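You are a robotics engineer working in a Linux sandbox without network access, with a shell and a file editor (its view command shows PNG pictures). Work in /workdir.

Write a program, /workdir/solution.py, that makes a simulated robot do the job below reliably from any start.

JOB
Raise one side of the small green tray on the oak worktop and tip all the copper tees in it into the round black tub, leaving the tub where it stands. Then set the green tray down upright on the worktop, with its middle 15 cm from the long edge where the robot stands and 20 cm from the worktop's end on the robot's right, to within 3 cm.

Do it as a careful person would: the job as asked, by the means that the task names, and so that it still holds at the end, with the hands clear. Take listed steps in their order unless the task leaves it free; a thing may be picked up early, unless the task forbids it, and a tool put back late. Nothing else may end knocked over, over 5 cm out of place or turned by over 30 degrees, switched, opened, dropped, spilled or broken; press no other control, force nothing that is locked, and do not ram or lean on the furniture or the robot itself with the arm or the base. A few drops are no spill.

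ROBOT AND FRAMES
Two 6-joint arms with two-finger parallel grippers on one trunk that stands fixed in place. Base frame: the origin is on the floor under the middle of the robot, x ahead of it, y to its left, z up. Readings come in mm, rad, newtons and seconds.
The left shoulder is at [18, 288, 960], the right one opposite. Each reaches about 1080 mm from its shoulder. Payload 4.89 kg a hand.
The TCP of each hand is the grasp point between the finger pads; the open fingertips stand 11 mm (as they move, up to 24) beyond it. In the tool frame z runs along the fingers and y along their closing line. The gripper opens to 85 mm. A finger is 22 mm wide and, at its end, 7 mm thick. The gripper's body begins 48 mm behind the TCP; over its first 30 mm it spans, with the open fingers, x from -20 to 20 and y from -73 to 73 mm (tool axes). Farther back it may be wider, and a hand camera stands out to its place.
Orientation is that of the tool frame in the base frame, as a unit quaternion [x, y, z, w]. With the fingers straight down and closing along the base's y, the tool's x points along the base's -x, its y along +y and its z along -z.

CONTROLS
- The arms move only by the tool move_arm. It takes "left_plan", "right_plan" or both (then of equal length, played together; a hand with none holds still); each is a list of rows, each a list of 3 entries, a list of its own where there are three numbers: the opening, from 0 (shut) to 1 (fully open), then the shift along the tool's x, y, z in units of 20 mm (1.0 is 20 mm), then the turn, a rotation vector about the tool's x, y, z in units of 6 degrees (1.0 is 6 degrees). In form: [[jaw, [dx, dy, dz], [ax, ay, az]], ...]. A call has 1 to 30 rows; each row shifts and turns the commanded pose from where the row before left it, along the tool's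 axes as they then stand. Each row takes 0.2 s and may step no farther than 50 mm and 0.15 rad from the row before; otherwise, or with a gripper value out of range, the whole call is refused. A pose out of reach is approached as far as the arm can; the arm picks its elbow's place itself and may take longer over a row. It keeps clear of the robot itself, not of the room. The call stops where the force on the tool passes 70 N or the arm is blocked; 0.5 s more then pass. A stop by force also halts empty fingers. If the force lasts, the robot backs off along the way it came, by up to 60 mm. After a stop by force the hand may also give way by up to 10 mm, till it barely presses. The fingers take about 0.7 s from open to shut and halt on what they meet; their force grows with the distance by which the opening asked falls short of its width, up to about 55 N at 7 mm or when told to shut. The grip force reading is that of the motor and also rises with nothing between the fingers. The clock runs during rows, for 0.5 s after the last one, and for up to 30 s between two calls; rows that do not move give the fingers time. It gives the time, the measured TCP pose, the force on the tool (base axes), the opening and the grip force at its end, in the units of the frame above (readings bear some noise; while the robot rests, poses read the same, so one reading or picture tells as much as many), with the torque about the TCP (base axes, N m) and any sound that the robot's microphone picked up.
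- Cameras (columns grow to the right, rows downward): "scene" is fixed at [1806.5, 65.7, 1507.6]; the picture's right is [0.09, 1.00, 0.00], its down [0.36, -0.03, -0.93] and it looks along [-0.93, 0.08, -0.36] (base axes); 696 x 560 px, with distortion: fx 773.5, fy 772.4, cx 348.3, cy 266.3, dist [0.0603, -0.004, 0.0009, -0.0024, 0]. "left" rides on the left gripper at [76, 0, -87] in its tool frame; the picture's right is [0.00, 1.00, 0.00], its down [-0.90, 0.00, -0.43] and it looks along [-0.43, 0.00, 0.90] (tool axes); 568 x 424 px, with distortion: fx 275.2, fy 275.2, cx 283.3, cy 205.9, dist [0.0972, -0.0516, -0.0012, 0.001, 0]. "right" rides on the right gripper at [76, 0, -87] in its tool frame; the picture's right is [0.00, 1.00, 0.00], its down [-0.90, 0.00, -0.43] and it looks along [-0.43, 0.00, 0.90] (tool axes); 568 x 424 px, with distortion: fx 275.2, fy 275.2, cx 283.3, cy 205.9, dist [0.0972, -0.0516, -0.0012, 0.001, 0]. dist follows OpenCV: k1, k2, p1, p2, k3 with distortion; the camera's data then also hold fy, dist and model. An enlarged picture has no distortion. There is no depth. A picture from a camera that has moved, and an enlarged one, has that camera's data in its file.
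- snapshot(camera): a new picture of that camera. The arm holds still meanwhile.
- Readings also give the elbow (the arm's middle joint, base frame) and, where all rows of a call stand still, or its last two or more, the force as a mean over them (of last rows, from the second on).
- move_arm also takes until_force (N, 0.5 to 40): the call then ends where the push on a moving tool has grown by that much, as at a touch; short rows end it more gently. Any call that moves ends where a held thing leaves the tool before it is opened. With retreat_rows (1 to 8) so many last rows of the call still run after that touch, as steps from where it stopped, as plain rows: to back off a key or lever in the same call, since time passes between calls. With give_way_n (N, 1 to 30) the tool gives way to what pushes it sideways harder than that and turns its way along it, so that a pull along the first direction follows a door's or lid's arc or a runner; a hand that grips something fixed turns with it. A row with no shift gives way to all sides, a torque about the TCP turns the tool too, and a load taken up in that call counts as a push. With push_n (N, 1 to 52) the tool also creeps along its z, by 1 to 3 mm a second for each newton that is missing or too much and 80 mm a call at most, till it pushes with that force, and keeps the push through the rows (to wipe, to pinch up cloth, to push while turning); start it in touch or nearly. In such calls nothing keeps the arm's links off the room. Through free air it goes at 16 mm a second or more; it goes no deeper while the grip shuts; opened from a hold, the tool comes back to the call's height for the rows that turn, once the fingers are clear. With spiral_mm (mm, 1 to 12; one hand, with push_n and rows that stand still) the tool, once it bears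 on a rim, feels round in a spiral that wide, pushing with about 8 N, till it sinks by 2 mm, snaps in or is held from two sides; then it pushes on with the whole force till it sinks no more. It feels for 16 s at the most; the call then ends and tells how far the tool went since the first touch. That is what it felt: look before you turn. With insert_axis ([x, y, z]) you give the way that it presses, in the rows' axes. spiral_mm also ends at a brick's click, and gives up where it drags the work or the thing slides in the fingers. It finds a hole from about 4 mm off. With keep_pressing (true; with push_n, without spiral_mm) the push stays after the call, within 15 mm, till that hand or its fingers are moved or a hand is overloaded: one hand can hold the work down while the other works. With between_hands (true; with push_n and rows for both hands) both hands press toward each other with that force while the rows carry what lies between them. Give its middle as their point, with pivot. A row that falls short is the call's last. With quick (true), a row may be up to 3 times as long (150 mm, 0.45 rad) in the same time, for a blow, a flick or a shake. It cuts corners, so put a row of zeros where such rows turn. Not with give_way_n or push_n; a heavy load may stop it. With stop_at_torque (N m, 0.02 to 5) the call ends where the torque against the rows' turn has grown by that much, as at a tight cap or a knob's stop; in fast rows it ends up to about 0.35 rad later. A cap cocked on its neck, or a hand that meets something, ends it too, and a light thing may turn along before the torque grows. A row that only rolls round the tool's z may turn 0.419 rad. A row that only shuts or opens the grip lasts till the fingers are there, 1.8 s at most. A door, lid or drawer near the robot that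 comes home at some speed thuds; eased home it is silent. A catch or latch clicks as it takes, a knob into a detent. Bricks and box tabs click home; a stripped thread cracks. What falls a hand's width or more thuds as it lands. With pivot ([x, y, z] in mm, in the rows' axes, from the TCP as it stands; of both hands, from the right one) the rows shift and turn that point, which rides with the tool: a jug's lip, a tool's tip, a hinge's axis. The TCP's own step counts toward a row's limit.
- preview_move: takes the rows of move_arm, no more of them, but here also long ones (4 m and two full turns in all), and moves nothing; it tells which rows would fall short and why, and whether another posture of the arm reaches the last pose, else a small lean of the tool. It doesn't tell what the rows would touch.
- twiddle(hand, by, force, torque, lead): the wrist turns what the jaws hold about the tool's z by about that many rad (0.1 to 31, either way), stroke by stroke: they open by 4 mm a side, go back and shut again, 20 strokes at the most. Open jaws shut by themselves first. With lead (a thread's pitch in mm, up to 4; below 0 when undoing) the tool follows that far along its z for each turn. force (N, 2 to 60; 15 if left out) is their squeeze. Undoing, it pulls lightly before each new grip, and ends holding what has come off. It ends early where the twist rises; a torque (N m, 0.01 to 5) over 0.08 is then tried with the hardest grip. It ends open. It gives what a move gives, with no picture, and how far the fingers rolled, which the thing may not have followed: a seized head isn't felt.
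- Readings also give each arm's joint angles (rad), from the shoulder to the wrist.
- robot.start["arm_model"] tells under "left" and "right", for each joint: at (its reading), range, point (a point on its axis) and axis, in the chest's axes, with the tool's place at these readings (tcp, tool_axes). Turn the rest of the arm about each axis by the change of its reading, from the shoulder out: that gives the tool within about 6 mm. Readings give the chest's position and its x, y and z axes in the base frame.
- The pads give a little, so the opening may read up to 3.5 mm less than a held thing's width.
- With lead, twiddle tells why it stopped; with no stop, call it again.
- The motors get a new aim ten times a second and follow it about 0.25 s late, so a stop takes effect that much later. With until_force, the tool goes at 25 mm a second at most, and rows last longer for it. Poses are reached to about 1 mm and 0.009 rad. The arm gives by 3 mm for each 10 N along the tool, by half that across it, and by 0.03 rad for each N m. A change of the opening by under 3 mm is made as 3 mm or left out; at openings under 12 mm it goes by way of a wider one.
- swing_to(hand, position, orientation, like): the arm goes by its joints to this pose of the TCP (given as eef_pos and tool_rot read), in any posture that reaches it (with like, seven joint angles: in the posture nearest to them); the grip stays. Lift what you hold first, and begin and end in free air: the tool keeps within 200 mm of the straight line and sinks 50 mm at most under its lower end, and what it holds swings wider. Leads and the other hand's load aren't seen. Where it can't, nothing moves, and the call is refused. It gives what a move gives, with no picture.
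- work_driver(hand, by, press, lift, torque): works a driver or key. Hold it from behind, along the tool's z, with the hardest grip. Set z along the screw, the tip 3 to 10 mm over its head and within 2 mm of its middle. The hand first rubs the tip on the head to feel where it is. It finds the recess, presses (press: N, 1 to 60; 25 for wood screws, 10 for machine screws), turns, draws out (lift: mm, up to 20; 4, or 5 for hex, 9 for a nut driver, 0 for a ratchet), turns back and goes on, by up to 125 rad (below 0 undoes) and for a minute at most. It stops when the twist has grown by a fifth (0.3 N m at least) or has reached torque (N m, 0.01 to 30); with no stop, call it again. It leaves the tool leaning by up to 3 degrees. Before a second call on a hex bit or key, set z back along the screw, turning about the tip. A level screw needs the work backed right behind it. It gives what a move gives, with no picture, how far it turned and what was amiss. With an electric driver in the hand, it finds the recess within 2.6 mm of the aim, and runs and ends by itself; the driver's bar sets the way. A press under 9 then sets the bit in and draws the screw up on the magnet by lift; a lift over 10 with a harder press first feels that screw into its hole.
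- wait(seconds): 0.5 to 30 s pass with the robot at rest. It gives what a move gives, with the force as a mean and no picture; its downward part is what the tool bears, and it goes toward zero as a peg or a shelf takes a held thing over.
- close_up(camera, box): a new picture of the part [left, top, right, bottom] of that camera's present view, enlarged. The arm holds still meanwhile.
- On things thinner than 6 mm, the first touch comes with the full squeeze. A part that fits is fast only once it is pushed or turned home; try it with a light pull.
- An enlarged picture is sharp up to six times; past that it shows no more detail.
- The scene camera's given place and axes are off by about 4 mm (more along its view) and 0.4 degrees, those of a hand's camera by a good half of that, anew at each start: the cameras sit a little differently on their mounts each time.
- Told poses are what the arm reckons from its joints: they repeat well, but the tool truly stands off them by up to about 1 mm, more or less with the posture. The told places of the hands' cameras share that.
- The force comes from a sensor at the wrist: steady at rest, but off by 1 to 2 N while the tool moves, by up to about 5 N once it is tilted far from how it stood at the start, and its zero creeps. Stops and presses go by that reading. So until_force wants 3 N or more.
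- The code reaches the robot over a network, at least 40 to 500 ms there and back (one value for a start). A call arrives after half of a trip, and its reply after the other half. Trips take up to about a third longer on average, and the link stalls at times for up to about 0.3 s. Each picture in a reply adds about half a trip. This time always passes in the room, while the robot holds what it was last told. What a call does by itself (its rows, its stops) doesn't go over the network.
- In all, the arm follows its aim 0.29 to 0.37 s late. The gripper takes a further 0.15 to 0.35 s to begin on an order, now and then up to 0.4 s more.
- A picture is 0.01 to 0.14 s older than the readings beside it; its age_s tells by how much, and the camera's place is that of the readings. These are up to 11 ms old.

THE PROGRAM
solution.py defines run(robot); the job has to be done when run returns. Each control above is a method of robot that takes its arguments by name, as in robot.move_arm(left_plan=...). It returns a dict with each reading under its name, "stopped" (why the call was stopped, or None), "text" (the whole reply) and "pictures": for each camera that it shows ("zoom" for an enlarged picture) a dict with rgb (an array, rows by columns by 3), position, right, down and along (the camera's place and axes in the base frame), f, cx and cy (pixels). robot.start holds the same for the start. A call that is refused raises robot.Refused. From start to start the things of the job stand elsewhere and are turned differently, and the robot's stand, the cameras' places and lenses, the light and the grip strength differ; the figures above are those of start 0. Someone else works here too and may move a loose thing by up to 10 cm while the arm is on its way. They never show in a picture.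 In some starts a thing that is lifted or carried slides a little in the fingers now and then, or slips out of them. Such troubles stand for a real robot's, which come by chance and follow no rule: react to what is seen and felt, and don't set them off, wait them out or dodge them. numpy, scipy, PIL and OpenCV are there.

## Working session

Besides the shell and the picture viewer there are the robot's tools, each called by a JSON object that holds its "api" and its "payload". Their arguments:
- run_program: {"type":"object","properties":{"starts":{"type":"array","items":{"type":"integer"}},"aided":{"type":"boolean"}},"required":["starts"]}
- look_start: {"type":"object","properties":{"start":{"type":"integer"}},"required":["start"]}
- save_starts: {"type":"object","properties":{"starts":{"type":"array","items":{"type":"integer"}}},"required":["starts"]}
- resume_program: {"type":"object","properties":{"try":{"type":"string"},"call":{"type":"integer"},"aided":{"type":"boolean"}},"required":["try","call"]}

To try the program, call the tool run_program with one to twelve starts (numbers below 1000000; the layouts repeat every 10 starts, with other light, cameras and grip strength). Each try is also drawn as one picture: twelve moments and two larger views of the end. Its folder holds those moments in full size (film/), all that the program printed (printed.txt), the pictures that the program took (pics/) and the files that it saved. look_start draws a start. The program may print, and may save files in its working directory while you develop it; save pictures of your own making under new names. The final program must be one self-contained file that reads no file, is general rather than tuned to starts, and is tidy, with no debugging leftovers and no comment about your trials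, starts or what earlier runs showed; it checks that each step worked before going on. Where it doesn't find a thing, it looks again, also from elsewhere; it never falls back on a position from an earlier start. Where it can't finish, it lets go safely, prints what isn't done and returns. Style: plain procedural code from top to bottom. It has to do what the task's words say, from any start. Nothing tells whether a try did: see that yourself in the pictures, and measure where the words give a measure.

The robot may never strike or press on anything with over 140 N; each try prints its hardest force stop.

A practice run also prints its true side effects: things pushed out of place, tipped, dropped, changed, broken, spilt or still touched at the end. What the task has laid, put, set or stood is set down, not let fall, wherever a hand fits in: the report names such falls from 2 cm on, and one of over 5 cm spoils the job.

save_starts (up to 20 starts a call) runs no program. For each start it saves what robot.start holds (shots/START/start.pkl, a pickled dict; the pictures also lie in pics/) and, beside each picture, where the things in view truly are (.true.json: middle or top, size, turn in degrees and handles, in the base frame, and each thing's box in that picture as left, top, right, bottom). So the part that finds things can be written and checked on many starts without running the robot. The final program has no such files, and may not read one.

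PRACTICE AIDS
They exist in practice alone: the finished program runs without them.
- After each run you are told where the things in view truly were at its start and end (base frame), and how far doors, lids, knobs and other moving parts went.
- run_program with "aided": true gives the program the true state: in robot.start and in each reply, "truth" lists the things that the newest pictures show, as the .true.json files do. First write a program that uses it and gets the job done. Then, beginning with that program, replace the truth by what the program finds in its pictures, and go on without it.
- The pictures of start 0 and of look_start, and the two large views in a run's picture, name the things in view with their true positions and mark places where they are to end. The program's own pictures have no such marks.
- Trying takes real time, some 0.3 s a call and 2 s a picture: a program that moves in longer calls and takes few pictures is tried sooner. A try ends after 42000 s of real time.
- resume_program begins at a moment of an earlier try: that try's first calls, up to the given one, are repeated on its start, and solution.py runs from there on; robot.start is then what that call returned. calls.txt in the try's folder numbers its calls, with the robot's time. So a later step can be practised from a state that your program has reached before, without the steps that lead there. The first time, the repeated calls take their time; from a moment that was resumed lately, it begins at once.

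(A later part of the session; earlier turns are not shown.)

```bash
cd /workdir && ls && wc -l src/*.py && cat build.sh && cat src/a_geom.py src/b_see.py
```

```text
aided1.py
an1.py
build.sh
clean.py
dev.py
ed.py
kin.py
off.py
pics
runs
shots
solution.py
src
srch.py
start0
summ.py
t_off.py
t_see.py
  115 src/a_geom.py
   51 src/b_map.py
  197 src/b_see.py
   83 src/c_plan.py
  211 src/d_act.py
   69 src/z_debug.py
  726 total
#!/bin/bash
cd /workdir
cat src/a_geom.py src/b_see.py src/b_map.py src/c_plan.py src/d_act.py > solution.py
cp solution.py clean.py
[ "$1" = oracle ] && (echo "ORACLE = True"; cat src/z_debug.py) >> solution.py
[ "$1" = debug ] && (echo "ORACLE = False"; cat src/z_debug.py) >> solution.py
[ -n "$2" ] && cat $2 >> solution.py
python3 -c "import solution"
"""Tips the copper tees from the green tray into the black tub and sets the tray down at its place.

The left hand carries the tray by one wall. The right hand watches, and makes room at the place if need be.
Lengths are in mm, angles in degrees, and poses are 4 x 4 matrices in the base frame.
The tray's frame stands in the middle of its underside, with x toward the end that is poured over.
"""
import cv2
import numpy as np
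from scipy.ndimage import map_coordinates
from scipy.optimize import least_squares
from scipy.spatial.transform import Rotation

TOP = 840.0                             # height of the worktop
PLACE = (150.0, 200.0, 0.0)             # the tray's place, from the worktop's near right corner
HALF_LENGTH, HALF_WIDTH, TRAY_HEIGHT, WALL = 80.0, 65.0, 40.0, 2.5
TUB_FOOT, TUB_RIM, TUB_HEIGHT = 80.0, 93.0, 75.0
TEE_HEIGHT = 22.0
BAR_HEIGHT = 12.0                       # the try square's wooden stock
FULL_OPENING = 85.0
TCP_TO_WRIST, WRIST_LINK, WRIST_OFFSET, ARM_LENGTH = 242.0, 100.0, 134.0, 817.0

CELL = 2.0                              # the plan view of the room in front of the robot
PLAN = np.dstack(np.meshgrid(np.arange(250, 1150, CELL), np.arange(-750, 750, CELL), indexing="ij"))
GRIP_HEIGHT = 31.0                      # of the TCP over the tray's underside
APPROACH_OPENING, RELEASE_OPENING = 20.0, 13.0
CARRY_HEIGHT = TUB_HEIGHT + 25
NUDGE = 36.0                            # how far the try square is slid aside if it lies in the way
# Stages of the pour: tilt, and how far the tray's heel lies behind the tub's axis and over its rim.
POUR = [(40, 30, 25), (60, 32, -3), (80, 38, -20), (90, 42, -24), (112, 42, -9), (122, 40, 2), (105, 30, 30), (40, 30, 30)]
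LOOK_SHIFTS = [(0, 0, 0), (90, 60, 30), (-70, -50, 50), (60, -110, 60)]
DOWN = np.diag([-1.0, 1.0, -1.0, 1.0])  # fingers down, camera on the robot's side


# ---------------------------------------------------------------- geometry

def frame(origin=(0, 0, 0), axes="z", angles=0.0):
    pose = np.eye(4)
    pose[:3, :3] = Rotation.from_euler(axes, angles, degrees=True).as_matrix()
    pose[:3, 3] = origin
    return pose


def transform(pose, points):
    """Points (n x 3) given in one pose's frame, or in each of a stack of poses, in the base frame."""
    return np.asarray(points, float) @ np.swapaxes(pose[..., :3, :3], -1, -2) + pose[..., None, :3, 3]


def raised(pose, height):
    return frame((0, 0, height)) @ pose


def heading(pose):
    """The direction of the x axis, from -360 to 0: about the span through which the left wrist can turn the tray."""
    return np.degrees(np.arctan2(-pose[0, 1], pose[1, 1])) % 360 - 360


def apart(pose, other):
    return np.linalg.norm(pose[:2, 3] - other[:2, 3])


def ring(radius, height, count=48):
    turn = np.linspace(0, 2 * np.pi, count, endpoint=False)
    return np.c_[radius * np.cos(turn), radius * np.sin(turn), np.full(count, height)]


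def tub_points():
    return np.vstack([ring(TUB_FOOT, 0), ring(TUB_RIM, TUB_HEIGHT)])


def tray_points(heights=(0, TRAY_HEIGHT), inset=0.0):
    """The tray's rounded corners."""
    x, y = HALF_LENGTH - inset - 7, HALF_WIDTH - inset - 7
    return np.vstack([ring(7, z, 8) + (a, b, 0) for z in heights for a in (-x, x) for b in (-y, y)])


def hand_balls(opening):
    """Balls (x, y, z, radius) in the tool frame that cover the fingers, the gripper, its camera and the wrist."""
    gap, back = opening / 2, 12 * (opening / FULL_OPENING) ** 2
    finger = [(x, gap + 3.5, z - back, 6.5) for x in (-6, 6) for z in (18, 9, 0, -9)]
    finger += [(x, y, z, 10) for x in (-11, 11) for y, z in np.linspace((gap + 9, -24 - back), (12, -70), 4)]
    finger += [(x, y, z, 11) for x in (-6, 6) for y, z in np.linspace((gap + 19, -25 - back), (51 + 0.3 * gap, -65 - back), 4)]
    finger += [(0, 30, -78, 20), (0, 16, -68, 23)]
    body = [(0, 0, z, 41) for z in range(-105, -280, -28)] + [(-45, 0, -95, 26), (81, 0, -98, 22)]
    return np.array(finger + [(x, -y, z, r) for x, y, z, r in finger] + body, float)


def arm_shape(job, hand, tools, opening):
    """For a stack of tool poses: the middles and radii of balls round hand and wrist, the slack that is left
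    to the arm's limits (as a length), and the roll of the last joint."""
    base = job["bases"][hand]
    offset = -WRIST_OFFSET if hand == "left" else WRIST_OFFSET
    tool_x, tool_z = tools[:, :3, 0], tools[:, :3, 2]
    wrist = tools[:, :3, 3] - TCP_TO_WRIST * tool_z
    x, y = (wrist - base)[:, :2].T
    swing = np.arctan2(y, x) - np.arcsin(offset / np.maximum(np.hypot(x, y), WRIST_OFFSET))
    across = np.c_[-np.sin(swing), np.cos(swing), np.zeros(len(tools))]
    link = np.cross(tool_z, across)
    bend = np.linalg.norm(link, axis=1) + 1e-9
    link /= bend[:, None]
    knuckle = wrist - WRIST_LINK * link
    forearm = knuckle - offset * across
    stretch = np.linalg.norm(forearm - base, axis=1)
    roll = np.degrees(np.arctan2((np.cross(tool_x, link) * tool_z).sum(1), -(link * tool_x).sum(1)))
    slack = np.min([ARM_LENGTH - 5 - stretch, stretch - 250, 200 * (bend - 0.3), 2 * (158 - abs(roll))], axis=0)
    balls = hand_balls(opening)
    joints = np.stack([wrist - 50 * link, knuckle - 20 * link, (knuckle + forearm) / 2, forearm - 0.15 * offset * across], 1)
    return np.concatenate([transform(tools, balls[:, :3]), joints], 1), np.r_[balls[:, 3], [46] * 4], slack, roll


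def tool_pose(job, hand):
    pose = frame(job["readings"][hand + "_eef_pos"])
    pose[:3, :3] = Rotation.from_quat(job["readings"][hand + "_tool_rot"]).as_matrix()
    return pose


# ---------------------------------------------------------------- pictures

def take_picture(job, camera):
    return interpret(job, job["robot"].snapshot(camera=camera)["pictures"][camera])


def interpret(job, picture):
    """Adds masks (0 to 1) of what the pixels show, and of those that the hands do not hide."""
    rgb = cv2.GaussianBlur(np.asarray(picture["rgb"], np.float32), (0, 0), 0.8)
    red, green, blue = cv2.split(rgb)
    hue, saturation, value = cv2.split(cv2.cvtColor(rgb, cv2.COLOR_RGB2HSV))
    hue = (hue + 120) % 360 - 120
    warmth = value * (red - blue) * (abs(hue - 35) < 15)
    oak = warmth >= np.percentile(warmth, 85)
    oak_hue, oak_saturation, oak_value = (max(float(np.median(part[oak])), 1e-3) for part in (hue, saturation, value))
    hue, saturation, value = hue - oak_hue, saturation / oak_saturation, value / oak_value
    masks = {
        "green": ((green - np.maximum(red, blue)) / (green + 15) - 0.03) / 0.12,
        "black": np.minimum((0.42 - saturation * value) / 0.2, (0.8 - value) / 0.2),
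        "copper": (red > 1.1 * green + 8) & (value > 0.25),
        "bare": (abs(hue) < 12) & (saturation > 0.55) & (value > 0.25),
        "brown": (hue < -14) & (hue > -50) & (saturation > 0.4) & (value > 0.2),
        "open": unhidden(job, picture),
    }
    masks = {name: np.clip(np.float32(mask), 0, 1) for name, mask in masks.items()}
    return dict(picture, light=np.log(red + green + 20), **masks)


def unhidden(job, picture):
    height, width = picture["rgb"].shape[:2]
    pixels = np.dstack(np.meshgrid(np.arange(1.5, width, 4), np.arange(1.5, height, 4)))
    lens = np.array([[picture["f"], 0, picture["cx"]], [0, picture.get("fy", picture["f"]), picture["cy"]], [0, 0, 1]])
    slopes = cv2.undistortPoints(pixels.reshape(-1, 1, 2), lens, np.array(picture.get("dist", np.zeros(5)), float))[:, 0]
    rays = slopes @ [picture["right"], picture["down"]] + picture["along"]
    rays /= np.linalg.norm(rays, axis=1, keepdims=True)
    hidden = np.zeros(len(rays), bool)
    for hand in ("left", "right"):
        middles, radii, _, _ = arm_shape(job, hand, tool_pose(job, hand)[None], job["readings"][hand + "_opening"])
        offsets = middles[0] - picture["position"]
        tangents = (offsets ** 2).sum(1) - (radii + 3) ** 2
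        hidden |= (rays @ offsets[tangents > 0].T > np.sqrt(tangents[tangents > 0])).any(1)
    return cv2.resize(np.float32(~hidden).reshape(pixels.shape[:2]), (width, height))


def project(picture, points):
    offsets = points - picture["position"]
    depth = np.maximum(offsets @ picture["along"], 1.0)
    x, y = offsets @ picture["right"] / depth, offsets @ picture["down"] / depth
    x, y = np.array([x, y]) / np.maximum(np.hypot(x, y) / 20, 1)
    k1, k2, p1, p2, k3 = picture.get("dist", np.zeros(5))
    r = np.minimum(x * x + y * y, 1.8)
    gain = 1 + r * (k1 + r * (k2 + r * k3))
    u = x * gain + 2 * p1 * x * y + p2 * (r + 2 * x * x)
    v = y * gain + 2 * p2 * x * y + p1 * (r + 2 * y * y)
    return np.stack([picture["cx"] + picture["f"] * u, picture["cy"] + picture.get("fy", picture["f"]) * v], -1)


def sample(image, pixels):
    return cv2.remap(image, np.float32(pixels), None, cv2.INTER_LINEAR)


def plan_view(picture, image, height=0.0):
    """An image from this picture's camera, laid out on the plane at that height over the worktop."""
    return sample(image, project(picture, np.dstack([PLAN, np.full(PLAN.shape[:2], TOP + height)])))


def silhouette(picture, points):
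    mask = np.zeros(picture["rgb"].shape[:2], np.float32)
    return cv2.fillConvexPoly(mask, cv2.convexHull(np.int32(np.round(project(picture, points)))), 1)


def distance_to(mask):
    return CELL * np.minimum(cv2.distanceTransform(np.uint8(~mask), cv2.DIST_L2, 5), 1000)


# ---------------------------------------------------------------- finding things

def outline_matches(picture, colour, pose, points, reach):
    """Follows the outline that a convex thing should have and seeks the edge of its colour within reach of it.
    Gives spots on the thing, the outline's normals there, the edge's pixels, mm per pixel, and the count in view."""
    pixels = project(picture, transform(pose, points))
    hull = cv2.convexHull(np.float32(pixels), returnPoints=False)[:, 0]
    ends = np.r_[hull, hull[0]]
    sides = np.diff(pixels[ends], axis=0)
    run = np.r_[0, np.cumsum(np.linalg.norm(np.diff(points[ends], axis=0), axis=1) + 1e-6)]
    marks = np.interp(np.linspace(0, run[-1], 120, endpoint=False), run, np.arange(len(run)))
    side, share = marks.astype(int), marks[:, None] % 1
    spots = points[ends[side]] * (1 - share) + points[ends[side + 1]] * share
    normals = sides[side, ::-1] * (1, -1) / (np.linalg.norm(sides[side], axis=1, keepdims=True) + 1e-9)
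    places = transform(pose, spots)
    scale = np.linalg.norm(places - picture["position"], axis=1) / picture["f"]
    steps = np.linspace(-1, 1, 81) * (reach / scale[:, None] + 4)
    lines = project(picture, places)[:, None] + steps[..., None] * normals[:, None]
    shade, in_view = sample(picture[colour], lines), sample(picture["open"], lines) > 0.9
    balance = np.cumsum(np.where(shade > 0.5, 3, 1) * (shade - 0.5), axis=1)
    balance -= np.minimum.accumulate(balance, axis=1)
    edge, each = balance.argmax(1), np.arange(len(spots))
    close = abs(steps - steps[each, edge, None]) < 3.5
    contrast = np.where(close, shade, 0).max(1) - np.where(close, shade, 1).min(1)
    found = (balance.max(1) > 0) & (edge < 80) & (contrast > 0.6) & (in_view | ~close).all(1)
    return spots[found], normals[found], lines[each, edge][found], scale[found], (found | in_view[:, 40]).sum()


def misfits(pose, offsets, pictures, matches):
    return np.concatenate([((project(picture, transform(pose, spots) + offset) - edges) * normals).sum(1) * scale
                           for picture, offset, (spots, normals, edges, scale, _) in zip(pictures, offsets, matches)])


def fit_outline(pictures, colour, points, posed, guess):
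    """Varies the three values of posed(values) till the thing's outline lies on the edges in the pictures.
    Each camera may be a little off its told place, a far one more. Gives the pose and the share of the outline that agrees."""
    values = guess = np.r_[guess, np.zeros(3 * len(pictures))]
    trust = [700 / np.linalg.norm(picture["position"] - posed(guess)[:3, 3]) for picture in pictures]
    firmness = np.repeat([0.1] + trust, 3)
    for reach in (25, 15, 8, 5):
        matches = [outline_matches(picture, colour, frame(offset) @ posed(values), points, reach)
                   for picture, offset in zip(pictures, values[3:].reshape(-1, 3))]
        fit = least_squares(lambda v: np.r_[np.arcsinh(misfits(posed(v), v[3:].reshape(-1, 3), pictures, matches) * 5 / reach),
                                            0.5 * firmness * (v - guess)], values)
        values = fit.x
    agreeing = (abs(misfits(posed(values), values[3:].reshape(-1, 3), pictures, matches)) < 3).sum()
    return posed(values), agreeing / max(sum(match[-1] for match in matches), 60)


def standing(values):
    return frame((values[0], values[1], TOP), "z", values[2])


def likeliest_spot(pictures, colour, points, turns):
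    """Where on the worktop (x, y, turn) the colour fills the thing's shape best and ends round it."""
    height = points[:, 2].mean()
    seen = sum(plan_view(picture, picture["open"], height) for picture in pictures)
    filled = (sum(plan_view(picture, picture[colour] * picture["open"], height) for picture in pictures) / (seen + 0.3)) ** 2
    filled[seen < 0.3] = 0.3
    best = []
    for turn in turns:
        corners = transform(frame(angles=turn), points)[:, 1::-1] / CELL + 70
        inside = cv2.fillConvexPoly(np.zeros((141, 141), np.float32), cv2.convexHull(np.int32(np.round(corners))), 1)
        around = cv2.dilate(inside, np.ones((25, 25))) - inside
        score = cv2.filter2D(filled, -1, inside / inside.sum() - around / around.sum(), borderType=cv2.BORDER_REPLICATE)
        best.append((score.max(), *PLAN.reshape(-1, 2)[score.argmax()], turn))
    return max(best)[1:]


def find_tray(pictures):
    x, y, turn = likeliest_spot(pictures, "green", tray_points(), range(-180, 0, 10))
    tray, agreement = fit_outline(pictures, "green", tray_points(), standing, (x, y, turn))
    return tray if agreement > 0.65 else None


def find_tub(pictures):
    pictures = [dict(picture, open=picture["open"] * (1 - cv2.dilate(picture["green"], np.ones((9, 9))))) for picture in pictures]
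    tub, agreement = fit_outline(pictures, "black", tub_points(), lambda v: standing((v[0], v[1], 0)),
                                 likeliest_spot(pictures, "black", tub_points(), [0]))
    return tub if agreement > 0.5 else None


def find_corner(pictures):
    """The worktop's near right corner, as a frame along its edges: two bright-sided edges meet there, and
    they lie alike in the plan views of all pictures. The last picture gives the exact place."""
    rises = []
    for picture in pictures:
        light = cv2.GaussianBlur(plan_view(picture, picture["light"]), (0, 0), 1)
        seen = cv2.erode(plan_view(picture, picture["open"]), np.ones((11, 11))) > 0.9
        rises.append(np.dstack([np.where(seen, np.roll(light, -2, axis) - np.roll(light, 2, axis), 0.03) for axis in (0, 1)]))
    edges = np.min([cv2.dilate(np.float32(np.clip(rise / 0.1, 0, 1)), np.ones((3, 3))) for rise in rises], axis=0)
    size, best = edges.shape[1::-1], []
    for turn in np.arange(-10, 10.5, 1.0):
        warp = cv2.getRotationMatrix2D((size[0] / 2, size[1] / 2), -turn, 1)
        near, end = cv2.split(cv2.warpAffine(edges, warp, size))
        score = (cv2.blur(near, (200, 1), anchor=(0, 0)) - 0.5 * cv2.blur(near, (20, 1), anchor=(19, 0))).clip(0)
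        score *= cv2.blur(end, (1, 200), anchor=(0, 0))
        _, peak, _, at = cv2.minMaxLoc(score)
        best.append((peak, *(PLAN[0, 0] + CELL * (cv2.invertAffineTransform(warp) @ (*at, 1))[::-1]), turn))
    peak, *values = max(best)
    if peak < 0.25:
        return None
    corner, along, across = standing(values), np.arange(10, 400, 4.0), np.arange(-12, 12.1, 0.5)
    shifts = []
    for axis in (0, 1):
        local = np.stack(np.meshgrid(across, along)[::1 - 2 * axis], -1)
        rise = read_plan(rises[-1][..., axis], local @ corner[:2, :2].T + corner[:2, 3])
        clear = np.ptp(rise, axis=1) > 0.08
        if clear.sum() < 20:
            return None
        shifts.append((along[clear], across[rise[clear].argmax(1)]))
    (y, x_shift), (x, y_shift) = shifts
    fit = least_squares(lambda v: np.r_[v[0] - np.radians(v[2]) * y - x_shift, v[1] + np.radians(v[2]) * x - y_shift],
                        [np.median(x_shift), np.median(y_shift), 0], loss="cauchy").x
    return corner @ frame((fit[0], fit[1], 0), "z", fit[2])


def read_plan(image, points):
    cells = (points[..., :2] - PLAN[0, 0]) / CELL
    return map_coordinates(image, np.moveaxis(cells, -1, 0), order=1, mode="nearest")
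```

```bash
cd /workdir && cat src/b_map.py src/c_plan.py
```

```text
def find_tees(pictures, tray):
    """The cells of the plan view in which copper shows inside the standing tray."""
    copper = np.zeros(PLAN.shape[:2], np.float32)
    for picture in pictures:
        copper += plan_view(picture, copper_inside(picture, tray)[0], TEE_HEIGHT / 2)
    return cv2.morphologyEx(np.uint8(copper > 0.5), cv2.MORPH_OPEN, np.ones((3, 3))) > 0


def copper_inside(picture, tray):
    """The pixels within the tray's rim that show copper, and about how many square mm they cover."""
    inside = silhouette(picture, transform(tray, tray_points([TRAY_HEIGHT], 8)))
    copper = inside * picture["copper"] * picture["open"]
    return copper, copper.sum() * ((tray[:3, 3] - picture["position"]) @ picture["along"] / picture["f"]) ** 2


def find_bar(job, picture):
    """The two ends of the middle line of the try square's stock, the one nearer to the tray's place first."""
    brown = plan_view(picture, picture["brown"] * picture["open"], BAR_HEIGHT) > 0.5
    brown &= on_worktop(job) & (np.linalg.norm(PLAN - job["place"][:2, 3], axis=2) < 220)
    count, labels = cv2.connectedComponents(cv2.morphologyEx(np.uint8(brown), cv2.MORPH_CLOSE, np.ones((5, 5))))
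    for label in range(1, count):
        corners = cv2.boxPoints(cv2.minAreaRect(np.float32(PLAN[labels == label])))
        if np.linalg.norm(corners[0] - corners[1]) > np.linalg.norm(corners[1] - corners[2]):
            corners = np.roll(corners, 1, axis=0)
        if 8 < np.linalg.norm(corners[0] - corners[1]) < 36 and np.linalg.norm(corners[1] - corners[2]) > 60:
            return sorted([corners[:2].mean(0), corners[2:].mean(0)], key=lambda end: np.linalg.norm(end - job["place"][:2, 3]))
    return None


def on_worktop(job):
    return ((PLAN - job["corner"][:2, 3]) @ job["corner"][:2, :2] > 0).all(2)


def map_clutter(job, pictures, tray):
    """Notes where other things cover the oak, as layers of (distance to them, height of their top).
    What lies on a bench is taken to be about as tall as it is wide."""
    seen, bare = np.zeros((2, *PLAN.shape[:2]), bool)
    for picture in pictures:
        known = silhouette(picture, transform(job["tub"], 1.1 * tub_points()))
        known += silhouette(picture, transform(tray, tray_points(inset=-8)))
        visible = picture["open"] * (known == 0)
        seen |= plan_view(picture, visible, BAR_HEIGHT) > 0.9
        bare |= plan_view(picture, visible * picture["bare"], BAR_HEIGHT) > 0.5
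    job["covered"] = np.where(seen, ~bare, job["covered"]) & on_worktop(job)
    depth = distance_to(~job["covered"])
    job["clutter"] = [(np.maximum(np.linalg.norm(PLAN - job["tub"][:2, 3], axis=2) - TUB_RIM, 0), TOP + TUB_HEIGHT)]
    for width, height in ((7, 18), (38, 50), (62, 85)):
        thing = job["covered"] & (distance_to(depth > width / 2) < 0.75 * width)
        job["clutter"].append((distance_to(thing), TOP + height))


# ---------------------------------------------------------------- planning

def room(layers, middles, radii):
    """The least gap between balls and the layers, for each pose of a stack."""
    gaps = [np.hypot(read_plan(distance, middles), np.maximum(middles[..., 2] - top, 0)) - radii for distance, top in layers]
    return np.min(gaps, axis=(0, 2))


def path_margin(job, hand, tools, opening, layers):
    """The least gap that the arm keeps to the layers and to its own limits along a path of the tool."""
    middles, radii, slack, roll = arm_shape(job, hand, np.array(tools), opening)
    if (abs(np.diff(roll)) > 60).any():
        return -100.0
    return min(slack.min(), room(layers, middles, radii).min())


def wall_grip(side, along, lean):
    """The tool's pose in the tray's frame: astride a long wall, leaning back so that the pour ends short of level."""
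    return frame((along, side * (HALF_WIDTH - WALL / 2), GRIP_HEIGHT), "YX", (-lean, 180))


def tray_path(stations):
    """Tray poses through stations of (x, y, z, heading, tilt). The point is the heel: the foot of the pouring wall."""
    points = [stations[0]]
    for here, there in zip(stations, stations[1:]):
        count = int(np.ceil(np.linalg.norm(np.subtract(there, here) / (24, 24, 24, 6.5, 5)) + 1e-6))
        points.extend(np.linspace(here, there, count + 1)[1:])
    return np.array([frame(point[:3], "ZY", point[3:]) @ frame((-HALF_LENGTH, 0, 0)) for point in points])


def station_of(tray):
    tilt = np.degrees(np.arctan2(-tray[2, 0], tray[2, 2]))
    return (*transform(tray, [(HALF_LENGTH, 0, 0)])[0], heading(tray), tilt)


def pour_stations(job, way):
    toward = job["tub"][:3, 3] + transform(frame(angles=way), [(-behind, 0, TUB_HEIGHT + over) for _, behind, over in POUR])
    return [(*heel, way, stage[0]) for heel, stage in zip(toward, POUR)]


def plan_pour(job, station, grip):
    """The margin and the heading of the pour that suits the arm best, coming from this station."""
    layers = job["clutter"] + [(distance_to(on_worktop(job)), TOP)]
    options = [(path_margin(job, "left", tray_path([station] + pour_stations(job, way)) @ grip, WALL, layers), way)
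               for way in range(-350, 0, 10)]
    return max(options, key=lambda option: min(option[0], 20) - 0.03 * abs(option[1] - station[3]))


def plan_place(job, grip):
    """The cost and the pose of the best spot for the tray within the tolerance of its place; no pose if there is no room."""
    shifts = [(x, y, 0) for x in range(-21, 22, 3) for y in range(-21, 22, 3) if np.hypot(x, y) <= 21]
    ways = np.arange(-135, -44, 5)
    trays = np.repeat([frame(job["place"][:3, 3], "z", way) for way in ways], len(shifts), axis=0)
    trays[:, :3, 3] += np.tile(shifts, (len(ways), 1))
    x, y = HALF_LENGTH - 6, HALF_WIDTH - 6
    outline = [point for t in np.linspace(-1, 1, 15) for s in (-1, 1) for point in ((t * x, s * y, 6), (s * x, t * y, 6))]
    middles, radii, slack, _ = arm_shape(job, "left", trays @ grip, RELEASE_OPENING)
    slack_above = arm_shape(job, "left", raised(trays, CARRY_HEIGHT) @ grip, WALL)[2]
    margin = np.min([slack, slack_above, room(job["clutter"], middles, radii), room(job["clutter"], transform(trays, outline), 6)], axis=0)
    cost = np.tile(np.linalg.norm(shifts, axis=1), len(ways)) + 0.2 * np.repeat(abs(ways + 90), len(shifts))
    cost += 1.2 * np.maximum(12 - margin, 0) + 2 * np.maximum(6 - margin, 0) + 100 * (margin < 2)
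    return cost.min(), trays[cost.argmin()] if cost.min() < 100 else None


def plan_grip(job, to_pour):
    """The tray's pose, either way round, and a grip with room for the fingers that suits what comes next."""
    layers = job["clutter"] + [(distance_to(job["tees"]), TOP + TEE_HEIGHT)]
    options = []
    for tray in (job["tray"], job["tray"] @ frame(angles=180)):
        for side in (1, -1):
            for rank, (along, lean) in enumerate([(5, 40), (-15, 40), (20, 40), (-35, 35), (-10, 25)]):
                grip = wall_grip(side, along, lean)
                margin = path_margin(job, "left", [raised(tray @ grip, z) for z in (0, 40, 120)], APPROACH_OPENING, layers)
                if margin > -4:
                    pour_margin = plan_pour(job, station_of(raised(tray, CARRY_HEIGHT)), grip)[0] if to_pour else 20
                    place_cost = min(plan_place(job, grip)[0], 100)
                    if pour_margin > 0:
                        options.append((3 * min(margin, 8) + min(pour_margin, 20) - place_cost / 3 - 2 * rank, tray, grip))
    if not options:
        raise RuntimeError("there is no room to grip the tray")
    return max(options, key=lambda option: option[0])[1:]
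```

```bash
cd /workdir && cat src/d_act.py src/z_debug.py; cat off.py t_off.py ed.py
```

```text
# ---------------------------------------------------------------- moving

def move(job, hand, tools, opening, step=45.0, turn=8.0, **options):
    """Takes the tool through these poses in rows of at most step and turn. Gives why it was stopped, or None."""
    rows, here = [], tool_pose(job, hand)
    for there in tools:
        shift = here[:3, :3].T @ (there[:3, 3] - here[:3, 3])
        swing = Rotation.from_matrix(here[:3, :3].T @ there[:3, :3]).as_rotvec(degrees=True)
        count = int(np.ceil(max(np.linalg.norm(shift) / step, np.linalg.norm(swing) / turn, 1)))
        for done in range(count):
            along = Rotation.from_rotvec(-swing * done / count, degrees=True).apply(shift / count)
            rows.append([opening / FULL_OPENING, (along / 20).tolist(), (swing / count / 6).tolist()])
        here = there
    for first in range(0, len(rows), 30):
        job["readings"].update(job["robot"].move_arm(**{hand + "_plan": rows[first:first + 30]}, **options))
        if job["readings"]["stopped"]:
            return job["readings"]["stopped"]
    return None


def travel(job, hand, tools, opening):
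    stopped = move(job, hand, tools, opening)
    if stopped:
        raise RuntimeError(f"the {hand} arm was {stopped}")


def set_jaws(job, hand, opening):
    """Gives the opening that the fingers came to."""
    job["readings"].update(job["robot"].move_arm(**{hand + "_plan": [[opening / FULL_OPENING, [0, 0, 0], [0, 0, 0]]]}))
    return job["readings"][hand + "_opening"]


def withdraw(job, hand):
    """Takes an empty hand straight up, out from among the things."""
    tool = tool_pose(job, hand)
    if tool[2, 3] < TOP + 170:
        opening = np.clip(job["readings"][hand + "_opening"], RELEASE_OPENING, FULL_OPENING)
        move(job, hand, [raised(tool, 8), raised(tool, 25), raised(tool, TOP + 200 - tool[2, 3])], float(opening), step=35)


def holding(job):
    return job["grip"] is not None and 1.0 < job["readings"]["left_opening"] < 7.0


def carry(job, trays, **options):
    """Moves the held tray through these poses. Tells whether it got there and is still held."""
    return not move(job, "left", [tray @ job["grip"] for tray in trays], 0, **options) and holding(job)


def held_tray(job):
    return tool_pose(job, "left") @ np.linalg.inv(job["grip"])


def check_grip(job):
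    """Looks how the tray now sits in the fingers: its wall can slide and turn between the pads. Gives the pictures."""
    tool, seat = tool_pose(job, "left"), np.linalg.inv(job["grip"])
    pictures = [take_picture(job, "left"), take_picture(job, "right")]
    tray, agreement = fit_outline(pictures, "green", tray_points(), lambda v: tool @ frame((v[0], 0, v[1]), "y", v[2]) @ seat, (0, 0, 0))
    if agreement > 0.4:
        job["grip"] = np.linalg.inv(tray) @ tool
    return pictures


# ---------------------------------------------------------------- the steps of the job

def survey(job):
    """Looks down with both hands, from further places if need be, till worktop, tub and tray are found."""
    withdraw(job, "left")
    withdraw(job, "right")
    for shift in LOOK_SHIFTS:
        travel(job, "right", [frame(np.add((610, -360, TOP + 350), shift), "y", 8) @ DOWN], FULL_OPENING)
        travel(job, "left", [frame(np.add((630, 160, TOP + 350), shift), "y", 8) @ DOWN], FULL_OPENING)
        pictures = [take_picture(job, "left"), take_picture(job, "right")]
        if job["corner"] is None:
            job["corner"] = find_corner([job["right view"], pictures[1]])
        job.update({"right view": pictures[1], "tub": find_tub(pictures), "tray": find_tray(pictures)})
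        missing = [name for name in ("corner", "tub", "tray") if job[name] is None]
        if not missing:
            job.update(place=job["corner"] @ frame(PLACE), tees=find_tees(pictures, job["tray"]))
            map_clutter(job, pictures, job["tray"])
            return
    raise RuntimeError("not found on the worktop: " + ", ".join(missing))


def watch(job):
    """Puts the right hand where its camera sees the tray's place, the tub and the carried tray."""
    travel(job, "right", [frame(job["place"][:3, 3] + (35, -110, 320), "XY", (27, 8)) @ DOWN], FULL_OPENING)


def nudge_square(job, bar):
    """Slides the try square by its stock a little away from the tray's place."""
    near, far = bar
    along = (far - near) / np.linalg.norm(far - near)
    tool = frame((*(near + far) / 2, TOP + 28), "ZX", (np.degrees(np.arctan2(along[1], along[0])), 180))
    away = near + along * max((job["place"][:2, 3] - near) @ along, 0) - job["place"][:2, 3]
    travel(job, "right", [raised(tool, 120)], 60)
    bar = find_bar(job, take_picture(job, "right"))
    if bar is None or abs(transform(np.linalg.inv(tool), np.c_[bar, (0, 0)])[:, 1]).max() > 12:
        return
    travel(job, "right", [raised(tool, 30)], 45)
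    if move(job, "right", [tool], 45, step=5, until_force=6):
        return
    if 12 < set_jaws(job, "right", 8) < 32:
        job["nudged"] = True
        move(job, "right", [frame((*NUDGE * away / np.linalg.norm(away), 0)) @ tool], 8, step=5, until_force=12)
    set_jaws(job, "right", 45)


def pick_up(job, to_pour):
    """Takes the tray by a wall, making sure on the way down that it still stands there. Tells whether it is held."""
    tray, grip = plan_grip(job, to_pour)
    for height in (115, 48):
        travel(job, "left", [raised(tray @ grip, height)], APPROACH_OPENING)
        seen, agreement = fit_outline([take_picture(job, "left")], "green", tray_points(), standing, (*tray[:2, 3], heading(tray)))
        if agreement < 0.6 or apart(seen, tray) > 14:
            return False
        tray = seen
    if move(job, "left", [raised(tray @ grip, 42), tray @ grip], APPROACH_OPENING, step=5, until_force=6):
        if tool_pose(job, "left")[2, 3] > TOP + GRIP_HEIGHT + 4:
            return False
    set_jaws(job, "left", 0)
    job.update(tray=tray, grip=np.linalg.inv(tray) @ tool_pose(job, "left"))
    away = (tray[:3, 3] - job["tub"][:3, 3]) / apart(tray, job["tub"])
    aside = frame(away * np.clip(TUB_RIM + HALF_LENGTH + 35 - apart(tray, job["tub"]), 0, 15)) @ tray
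    return holding(job) and carry(job, [raised(tray, 6), raised(aside, 20), raised(aside, CARRY_HEIGHT)], step=20)


def pour(job):
    """Raises the tray's back end over the tub till the tees slide out. Tells whether the tray is seen to be empty."""
    station = station_of(held_tray(job))
    for _ in range(4):
        pictures = check_grip(job)
        tub = find_tub(pictures)
        if tub is None or job["grip"][2, 3] > GRIP_HEIGHT + 16:
            return False
        arrived = station[4] > 20 and apart(tub, job["tub"]) < 10
        job["tub"] = tub
        map_clutter(job, pictures[1:], held_tray(job))
        margin, way = plan_pour(job, station, job["grip"])
        stations = pour_stations(job, way)
        if margin < 0 or not carry(job, tray_path([station, stations[0]])):
            return False
        station = stations[0]
        if arrived:
            if not (carry(job, tray_path(stations[:4])) and carry(job, tray_path(stations[3:6]), turn=1.2)):
                return False
            job["poured"] = True
            if not carry(job, tray_path(stations[5:])):
                return False
            pictures = check_grip(job)
            return copper_inside(pictures[0], held_tray(job))[1] < 150
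    return False


def set_down(job, spot):
    """Carries the tray over the things to this spot, lowers it till the worktop bears it, and lets go."""
    tray = held_tray(job)
    if apart(tray, spot) > 20:
        lifted = station_of(raised(tray, max(TOP + CARRY_HEIGHT - transform(tray, tray_points())[:, 2].min(), 0)))
        stations = [station_of(tray), lifted, (*lifted[:4], min(lifted[4], 45)), station_of(raised(spot, CARRY_HEIGHT))]
        if not carry(job, tray_path(stations)):
            return
    for height in (32, 10):
        if held_tray(job)[2, 3] > TOP + height + 3:
            check_grip(job)
            if not carry(job, [raised(spot, max(held_tray(job)[2, 3] - TOP - 5, height)), raised(spot, height)], step=18):
                return
    move(job, "left", [raised(spot, -12) @ job["grip"]], 0, step=2, until_force=4.5)
    release(job)


def release(job):
    set_jaws(job, "left", RELEASE_OPENING)
    job["grip"] = None


def do_job(job):
    """Looks, does what is still to do, and looks again, till the empty tray is seen standing at its place."""
    for _ in range(9):
        survey(job)
        to_pour = not job["poured"] or job["tees"].sum() * CELL ** 2 > 200
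        if not to_pour and apart(job["tray"], job["place"]) < 25:
            return
        bar = None if job["nudged"] else find_bar(job, job["right view"])
        if bar is not None and plan_place(job, wall_grip(1, 5, 40))[0] > 22 and np.linalg.norm(bar[0] - job["place"][:2, 3]) < 110:
            nudge_square(job, bar)
            continue
        watch(job)
        spot = None
        if pick_up(job, to_pour) and (not to_pour or pour(job)):
            spot = plan_place(job, job["grip"])[1]
        if holding(job):
            set_down(job, job["tray"] if spot is None else spot)
        if holding(job):
            raise RuntimeError("the arm was stopped while it carried the tray")
        if job["grip"] is not None:
            release(job)
    raise RuntimeError("too many attempts failed")


def run(robot):
    start = robot.start
    job = {"robot": robot, "readings": dict(start), "corner": None, "grip": None, "poured": False, "nudged": False,
           "covered": np.zeros(PLAN.shape[:2], bool),
           "bases": {hand: np.add(start["chest position"], start["arm_model"][hand]["point"][0]) for hand in ("left", "right")}}
    job["right view"] = interpret(job, start["pictures"]["right"])
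    try:
        do_job(job)
        print("The tees are tipped into the tub and the tray stands at its place.")
    except (RuntimeError, robot.Refused) as trouble:
        print(f"Stopped: {trouble}.")


# ================= debug only
import pickle as _pk, time as _tm
_D = {"n": 0, "truth": {}, "tees": []}
def _log(*a):
    with open("log.txt", "a") as f: f.write(" ".join(map(str, a)) + "\n")
def _note(r):
    if "truth" in r:
        _D["truth"].update({t["name"]: t for t in r["truth"]})
def _p(T): return None if T is None else "(%.1f %.1f %.1f h%.1f)" % (*T[:3, 3], heading(T))
def _t(n):
    t = _D["truth"].get(n)
    return t and (t["centre"], t["yaw"], t["tilt"])
class _Robot:
    def __init__(s, r): s.r = r; s.start = r.start; s.Refused = r.Refused; _note(r.start)
    def __getattr__(s, n): return getattr(s.r, n)
    def snapshot(s, **k):
        r = s.r.snapshot(**k); _note(r); return r
    def move_arm(s, **k):
        r = s.r.move_arm(**k); _note(r); h = "left" if "left_plan" in k else "right"
        _log("  mv", r["t"], h, len(k[h + "_plan"]), r[h + "_eef_pos"], "F", r[h + "_contact_force"], "open", r[h + "_opening"], r[h + "_finger_force"], (r["stopped"] or "")[:90],
             [l for l in r["text"].split("\n") if not l.startswith(("left", "right", "t:", "chest", "stopped"))] or "")
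        return r
def _wrap(name, after):
    f = globals()[name]
    def g(*a, **k):
        t0 = _tm.process_time(); r = f(*a, **k); _D["dt"] = _tm.process_time() - t0
        q = after(r, *a)
        return r if q is None else q[0]
    globals()[name] = g
def _pic(r, job, picture):
    _D["n"] += 1
    keep = {k: v for k, v in job["readings"].items() if k.endswith(("eef_pos", "tool_rot", "opening"))}
    import sys
    f = sys._getframe(); who = []
    while f: who.append(f.f_code.co_name); f = f.f_back
    who = [w for w in who if w in ("survey", "nudge_square", "pick_up", "pour", "set_down", "run")][0]
    pic = dict(picture, rgb=cv2.imencode(".png", np.ascontiguousarray(picture["rgb"]))[1])
    _pk.dump(dict(pic=pic, readings=keep, bases=job["bases"], truth=dict(_D["truth"]), who=who, grip=job["grip"]), open("p%02d.pkl" % _D["n"], "wb"))
_wrap("interpret", _pic)
def _tray(r, *a):
    _log("find_tray", _D["n"], _p(r), _t("tees tray"))
    t = _t("tees tray")
    if ORACLE and (r is None or apart(r, frame(t[0])) > 15): return [standing((*t[0][:2], t[1]))]
def _tub(r, *a):
    _log("find_tub", _D["n"], _p(r), _t("mixing tub"))
    t = _t("mixing tub")
    if ORACLE and (r is None or apart(r, frame(t[0])) > 15): return [standing((*t[0][:2], 0))]
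def _corner(r, *a):
    _log("find_corner", _p(r))
    if ORACLE:
        c = _D["truth"]["oak worktop"]["top"]; c = standing((c[0] - 300, c[1] - 600, 0))
        if r is None or apart(r, c) > 15: return [c]
_wrap("find_tray", _tray); _wrap("find_tub", _tub); _wrap("find_corner", _corner)
_wrap("fit_outline", lambda r, *a: _log("   fit", a[1], _D["n"], _p(r[0]), "%.2f" % r[1]))
_wrap("find_bar", lambda r, *a: _log("find_bar", None if r is None else np.round(r, 1).tolist(), _t("try square")))
_wrap("find_tees", lambda r, *a: _log("find_tees", r.sum() * 4))
_wrap("copper_inside", lambda r, *a: _log("   copper", round(float(r[1]))))
_wrap("plan_pour", lambda r, *a: _log("   plan_pour %.1f %d dt %.1f" % (*r, _D["dt"])))
_wrap("plan_place", lambda r, *a: _log("   plan_place %.1f" % r[0], _p(r[1]), "dt %.1f" % _D["dt"]))
_wrap("plan_grip", lambda r, *a: _log("plan_grip", _p(r[0]), r[1][:3, 3]))
_wrap("check_grip", lambda r, job: _log("check_grip", job["grip"][:3, 3].round(1), "lean %.1f" % np.degrees(np.arctan2(job["grip"][0, 2], -job["grip"][2, 2])),
      "centre", transform(held_tray(job), [(0, 0, 20)])[0].round(1), "tilt %.1f" % np.degrees(np.arccos(min(1, held_tray(job)[2, 2]))), _t("tees tray")))
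for _n in ("pick_up", "pour", "set_down", "nudge_square"):
    _wrap(_n, lambda r, *a, _n=_n: _log("==", _n, r))
_run = run
def run(robot):
    _run(_Robot(robot))
import sys,glob,pickle,re
from dev import mont
exec(open('clean.py').read())
def ld(f):
    d=pickle.load(open(f,'rb')); d['pic']['rgb']=cv2.imdecode(d['pic']['rgb'],1)
    job={'readings':d['readings'],'bases':d['bases']}
    d['p']=interpret(job,d['pic']); d['job']=job
    d['cam']=min(('left','right'),key=lambda h:np.linalg.norm(d['pic']['position']-d['readings'][h+'_eef_pos']))
    return d
def show(p):
    m=np.dstack([p['brown'],p['green'],p['black']])*255+p['bare'][...,None]*110
    return np.uint8(np.clip(m,0,255)*(0.4+0.6*p['open'][...,None]))
from off import *
import json
_f=fit_outline; AG=[]
def fit_outline(*a):
    r=_f(*a); AG.append(r[1]); return r
def e(p,q,yaw=None): return 'None' if p is None else '%.0f,%.0f'%tuple(p[:2,3]-q[:2])+('' if yaw is None else ',%.1f'%((heading(p)-yaw+90)%180-90))
def true_pose(t,tool):
    # tray pose from centre/tilt with the held wall's plane
    return t
mode=sys.argv[1]
for r in sys.argv[2:]:
    D=[ld(f) for f in sorted(glob.glob(r+'/p*.pkl'))]; o=[]
    for i,d in enumerate(D):
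        T=d['truth']; P=[D[i-1]['p'],d['p']]
        if d['who']=='survey' and d['cam']=='right' and 's' in mode:
            c=np.array(T['oak worktop']['top'])-(300,600,0)
            if i==2: o.append('C '+e(find_corner([D[0]['p'],d['p']]),c,0))
            o.append('Y '+e(find_tray(P),T['tees tray']['centre'],T['tees tray']['yaw'])+' %.2f'%AG[-1]+' B '+e(find_tub(P),T['mixing tub']['centre'])+' %.2f'%AG[-1])
        if d['who']=='pick_up' and d['cam']=='left' and d['grip'] is None and 'p' in mode:
            t=T['tees tray']; p,a=fit_outline([d['p']],'green',tray_points(),standing,(t['centre'][0]+6,t['centre'][1]-6,t['yaw']+2)); o.append('H '+e(p,t['centre'],t['yaw'])+' %.2f'%a)
        if d['who'] in('pour','set_down') and d['cam']=='right' and 'g' in mode:
            job=dict(d['job'],grip=d['grip']); it=iter(P); take_picture=lambda j,c:next(it); check_grip(job); h=held_tray(job); t=T['tees tray']
            er=h[:3,:3].T@(transform(h,[(0,0,20)])[0]-t['centre']); tl=station_of(h)[4]
            o.append('G %.0f,%.0f,%.0f/%d %.2f'%(er[0],er[2],tl,t['tilt'],AG[-1]))
        if d['who']=='pour' and d['cam']=='right' and 't' in mode:
            o.append('B '+e(find_tub(P),T['mixing tub']['centre'])+' %.2f'%AG[-1])
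    print(r.split('start')[1],' | '.join(o))
def sub(f,*pairs):
    s=open(f).read()
    for a,b in pairs:
        assert s.count(a)==1,(f,a); s=s.replace(a,b)
    open(f,'w').write(s)
def redef(f,name,new):
    s=open(f).read(); a=s.index('def '+name+'('); b=s.find('\n\n\n',a); b=len(s)-1 if b<0 else b
    open(f,'w').write(s[:a]+new.strip('\n')+s[b:] if new else s[:a]+s[b+3:])
```

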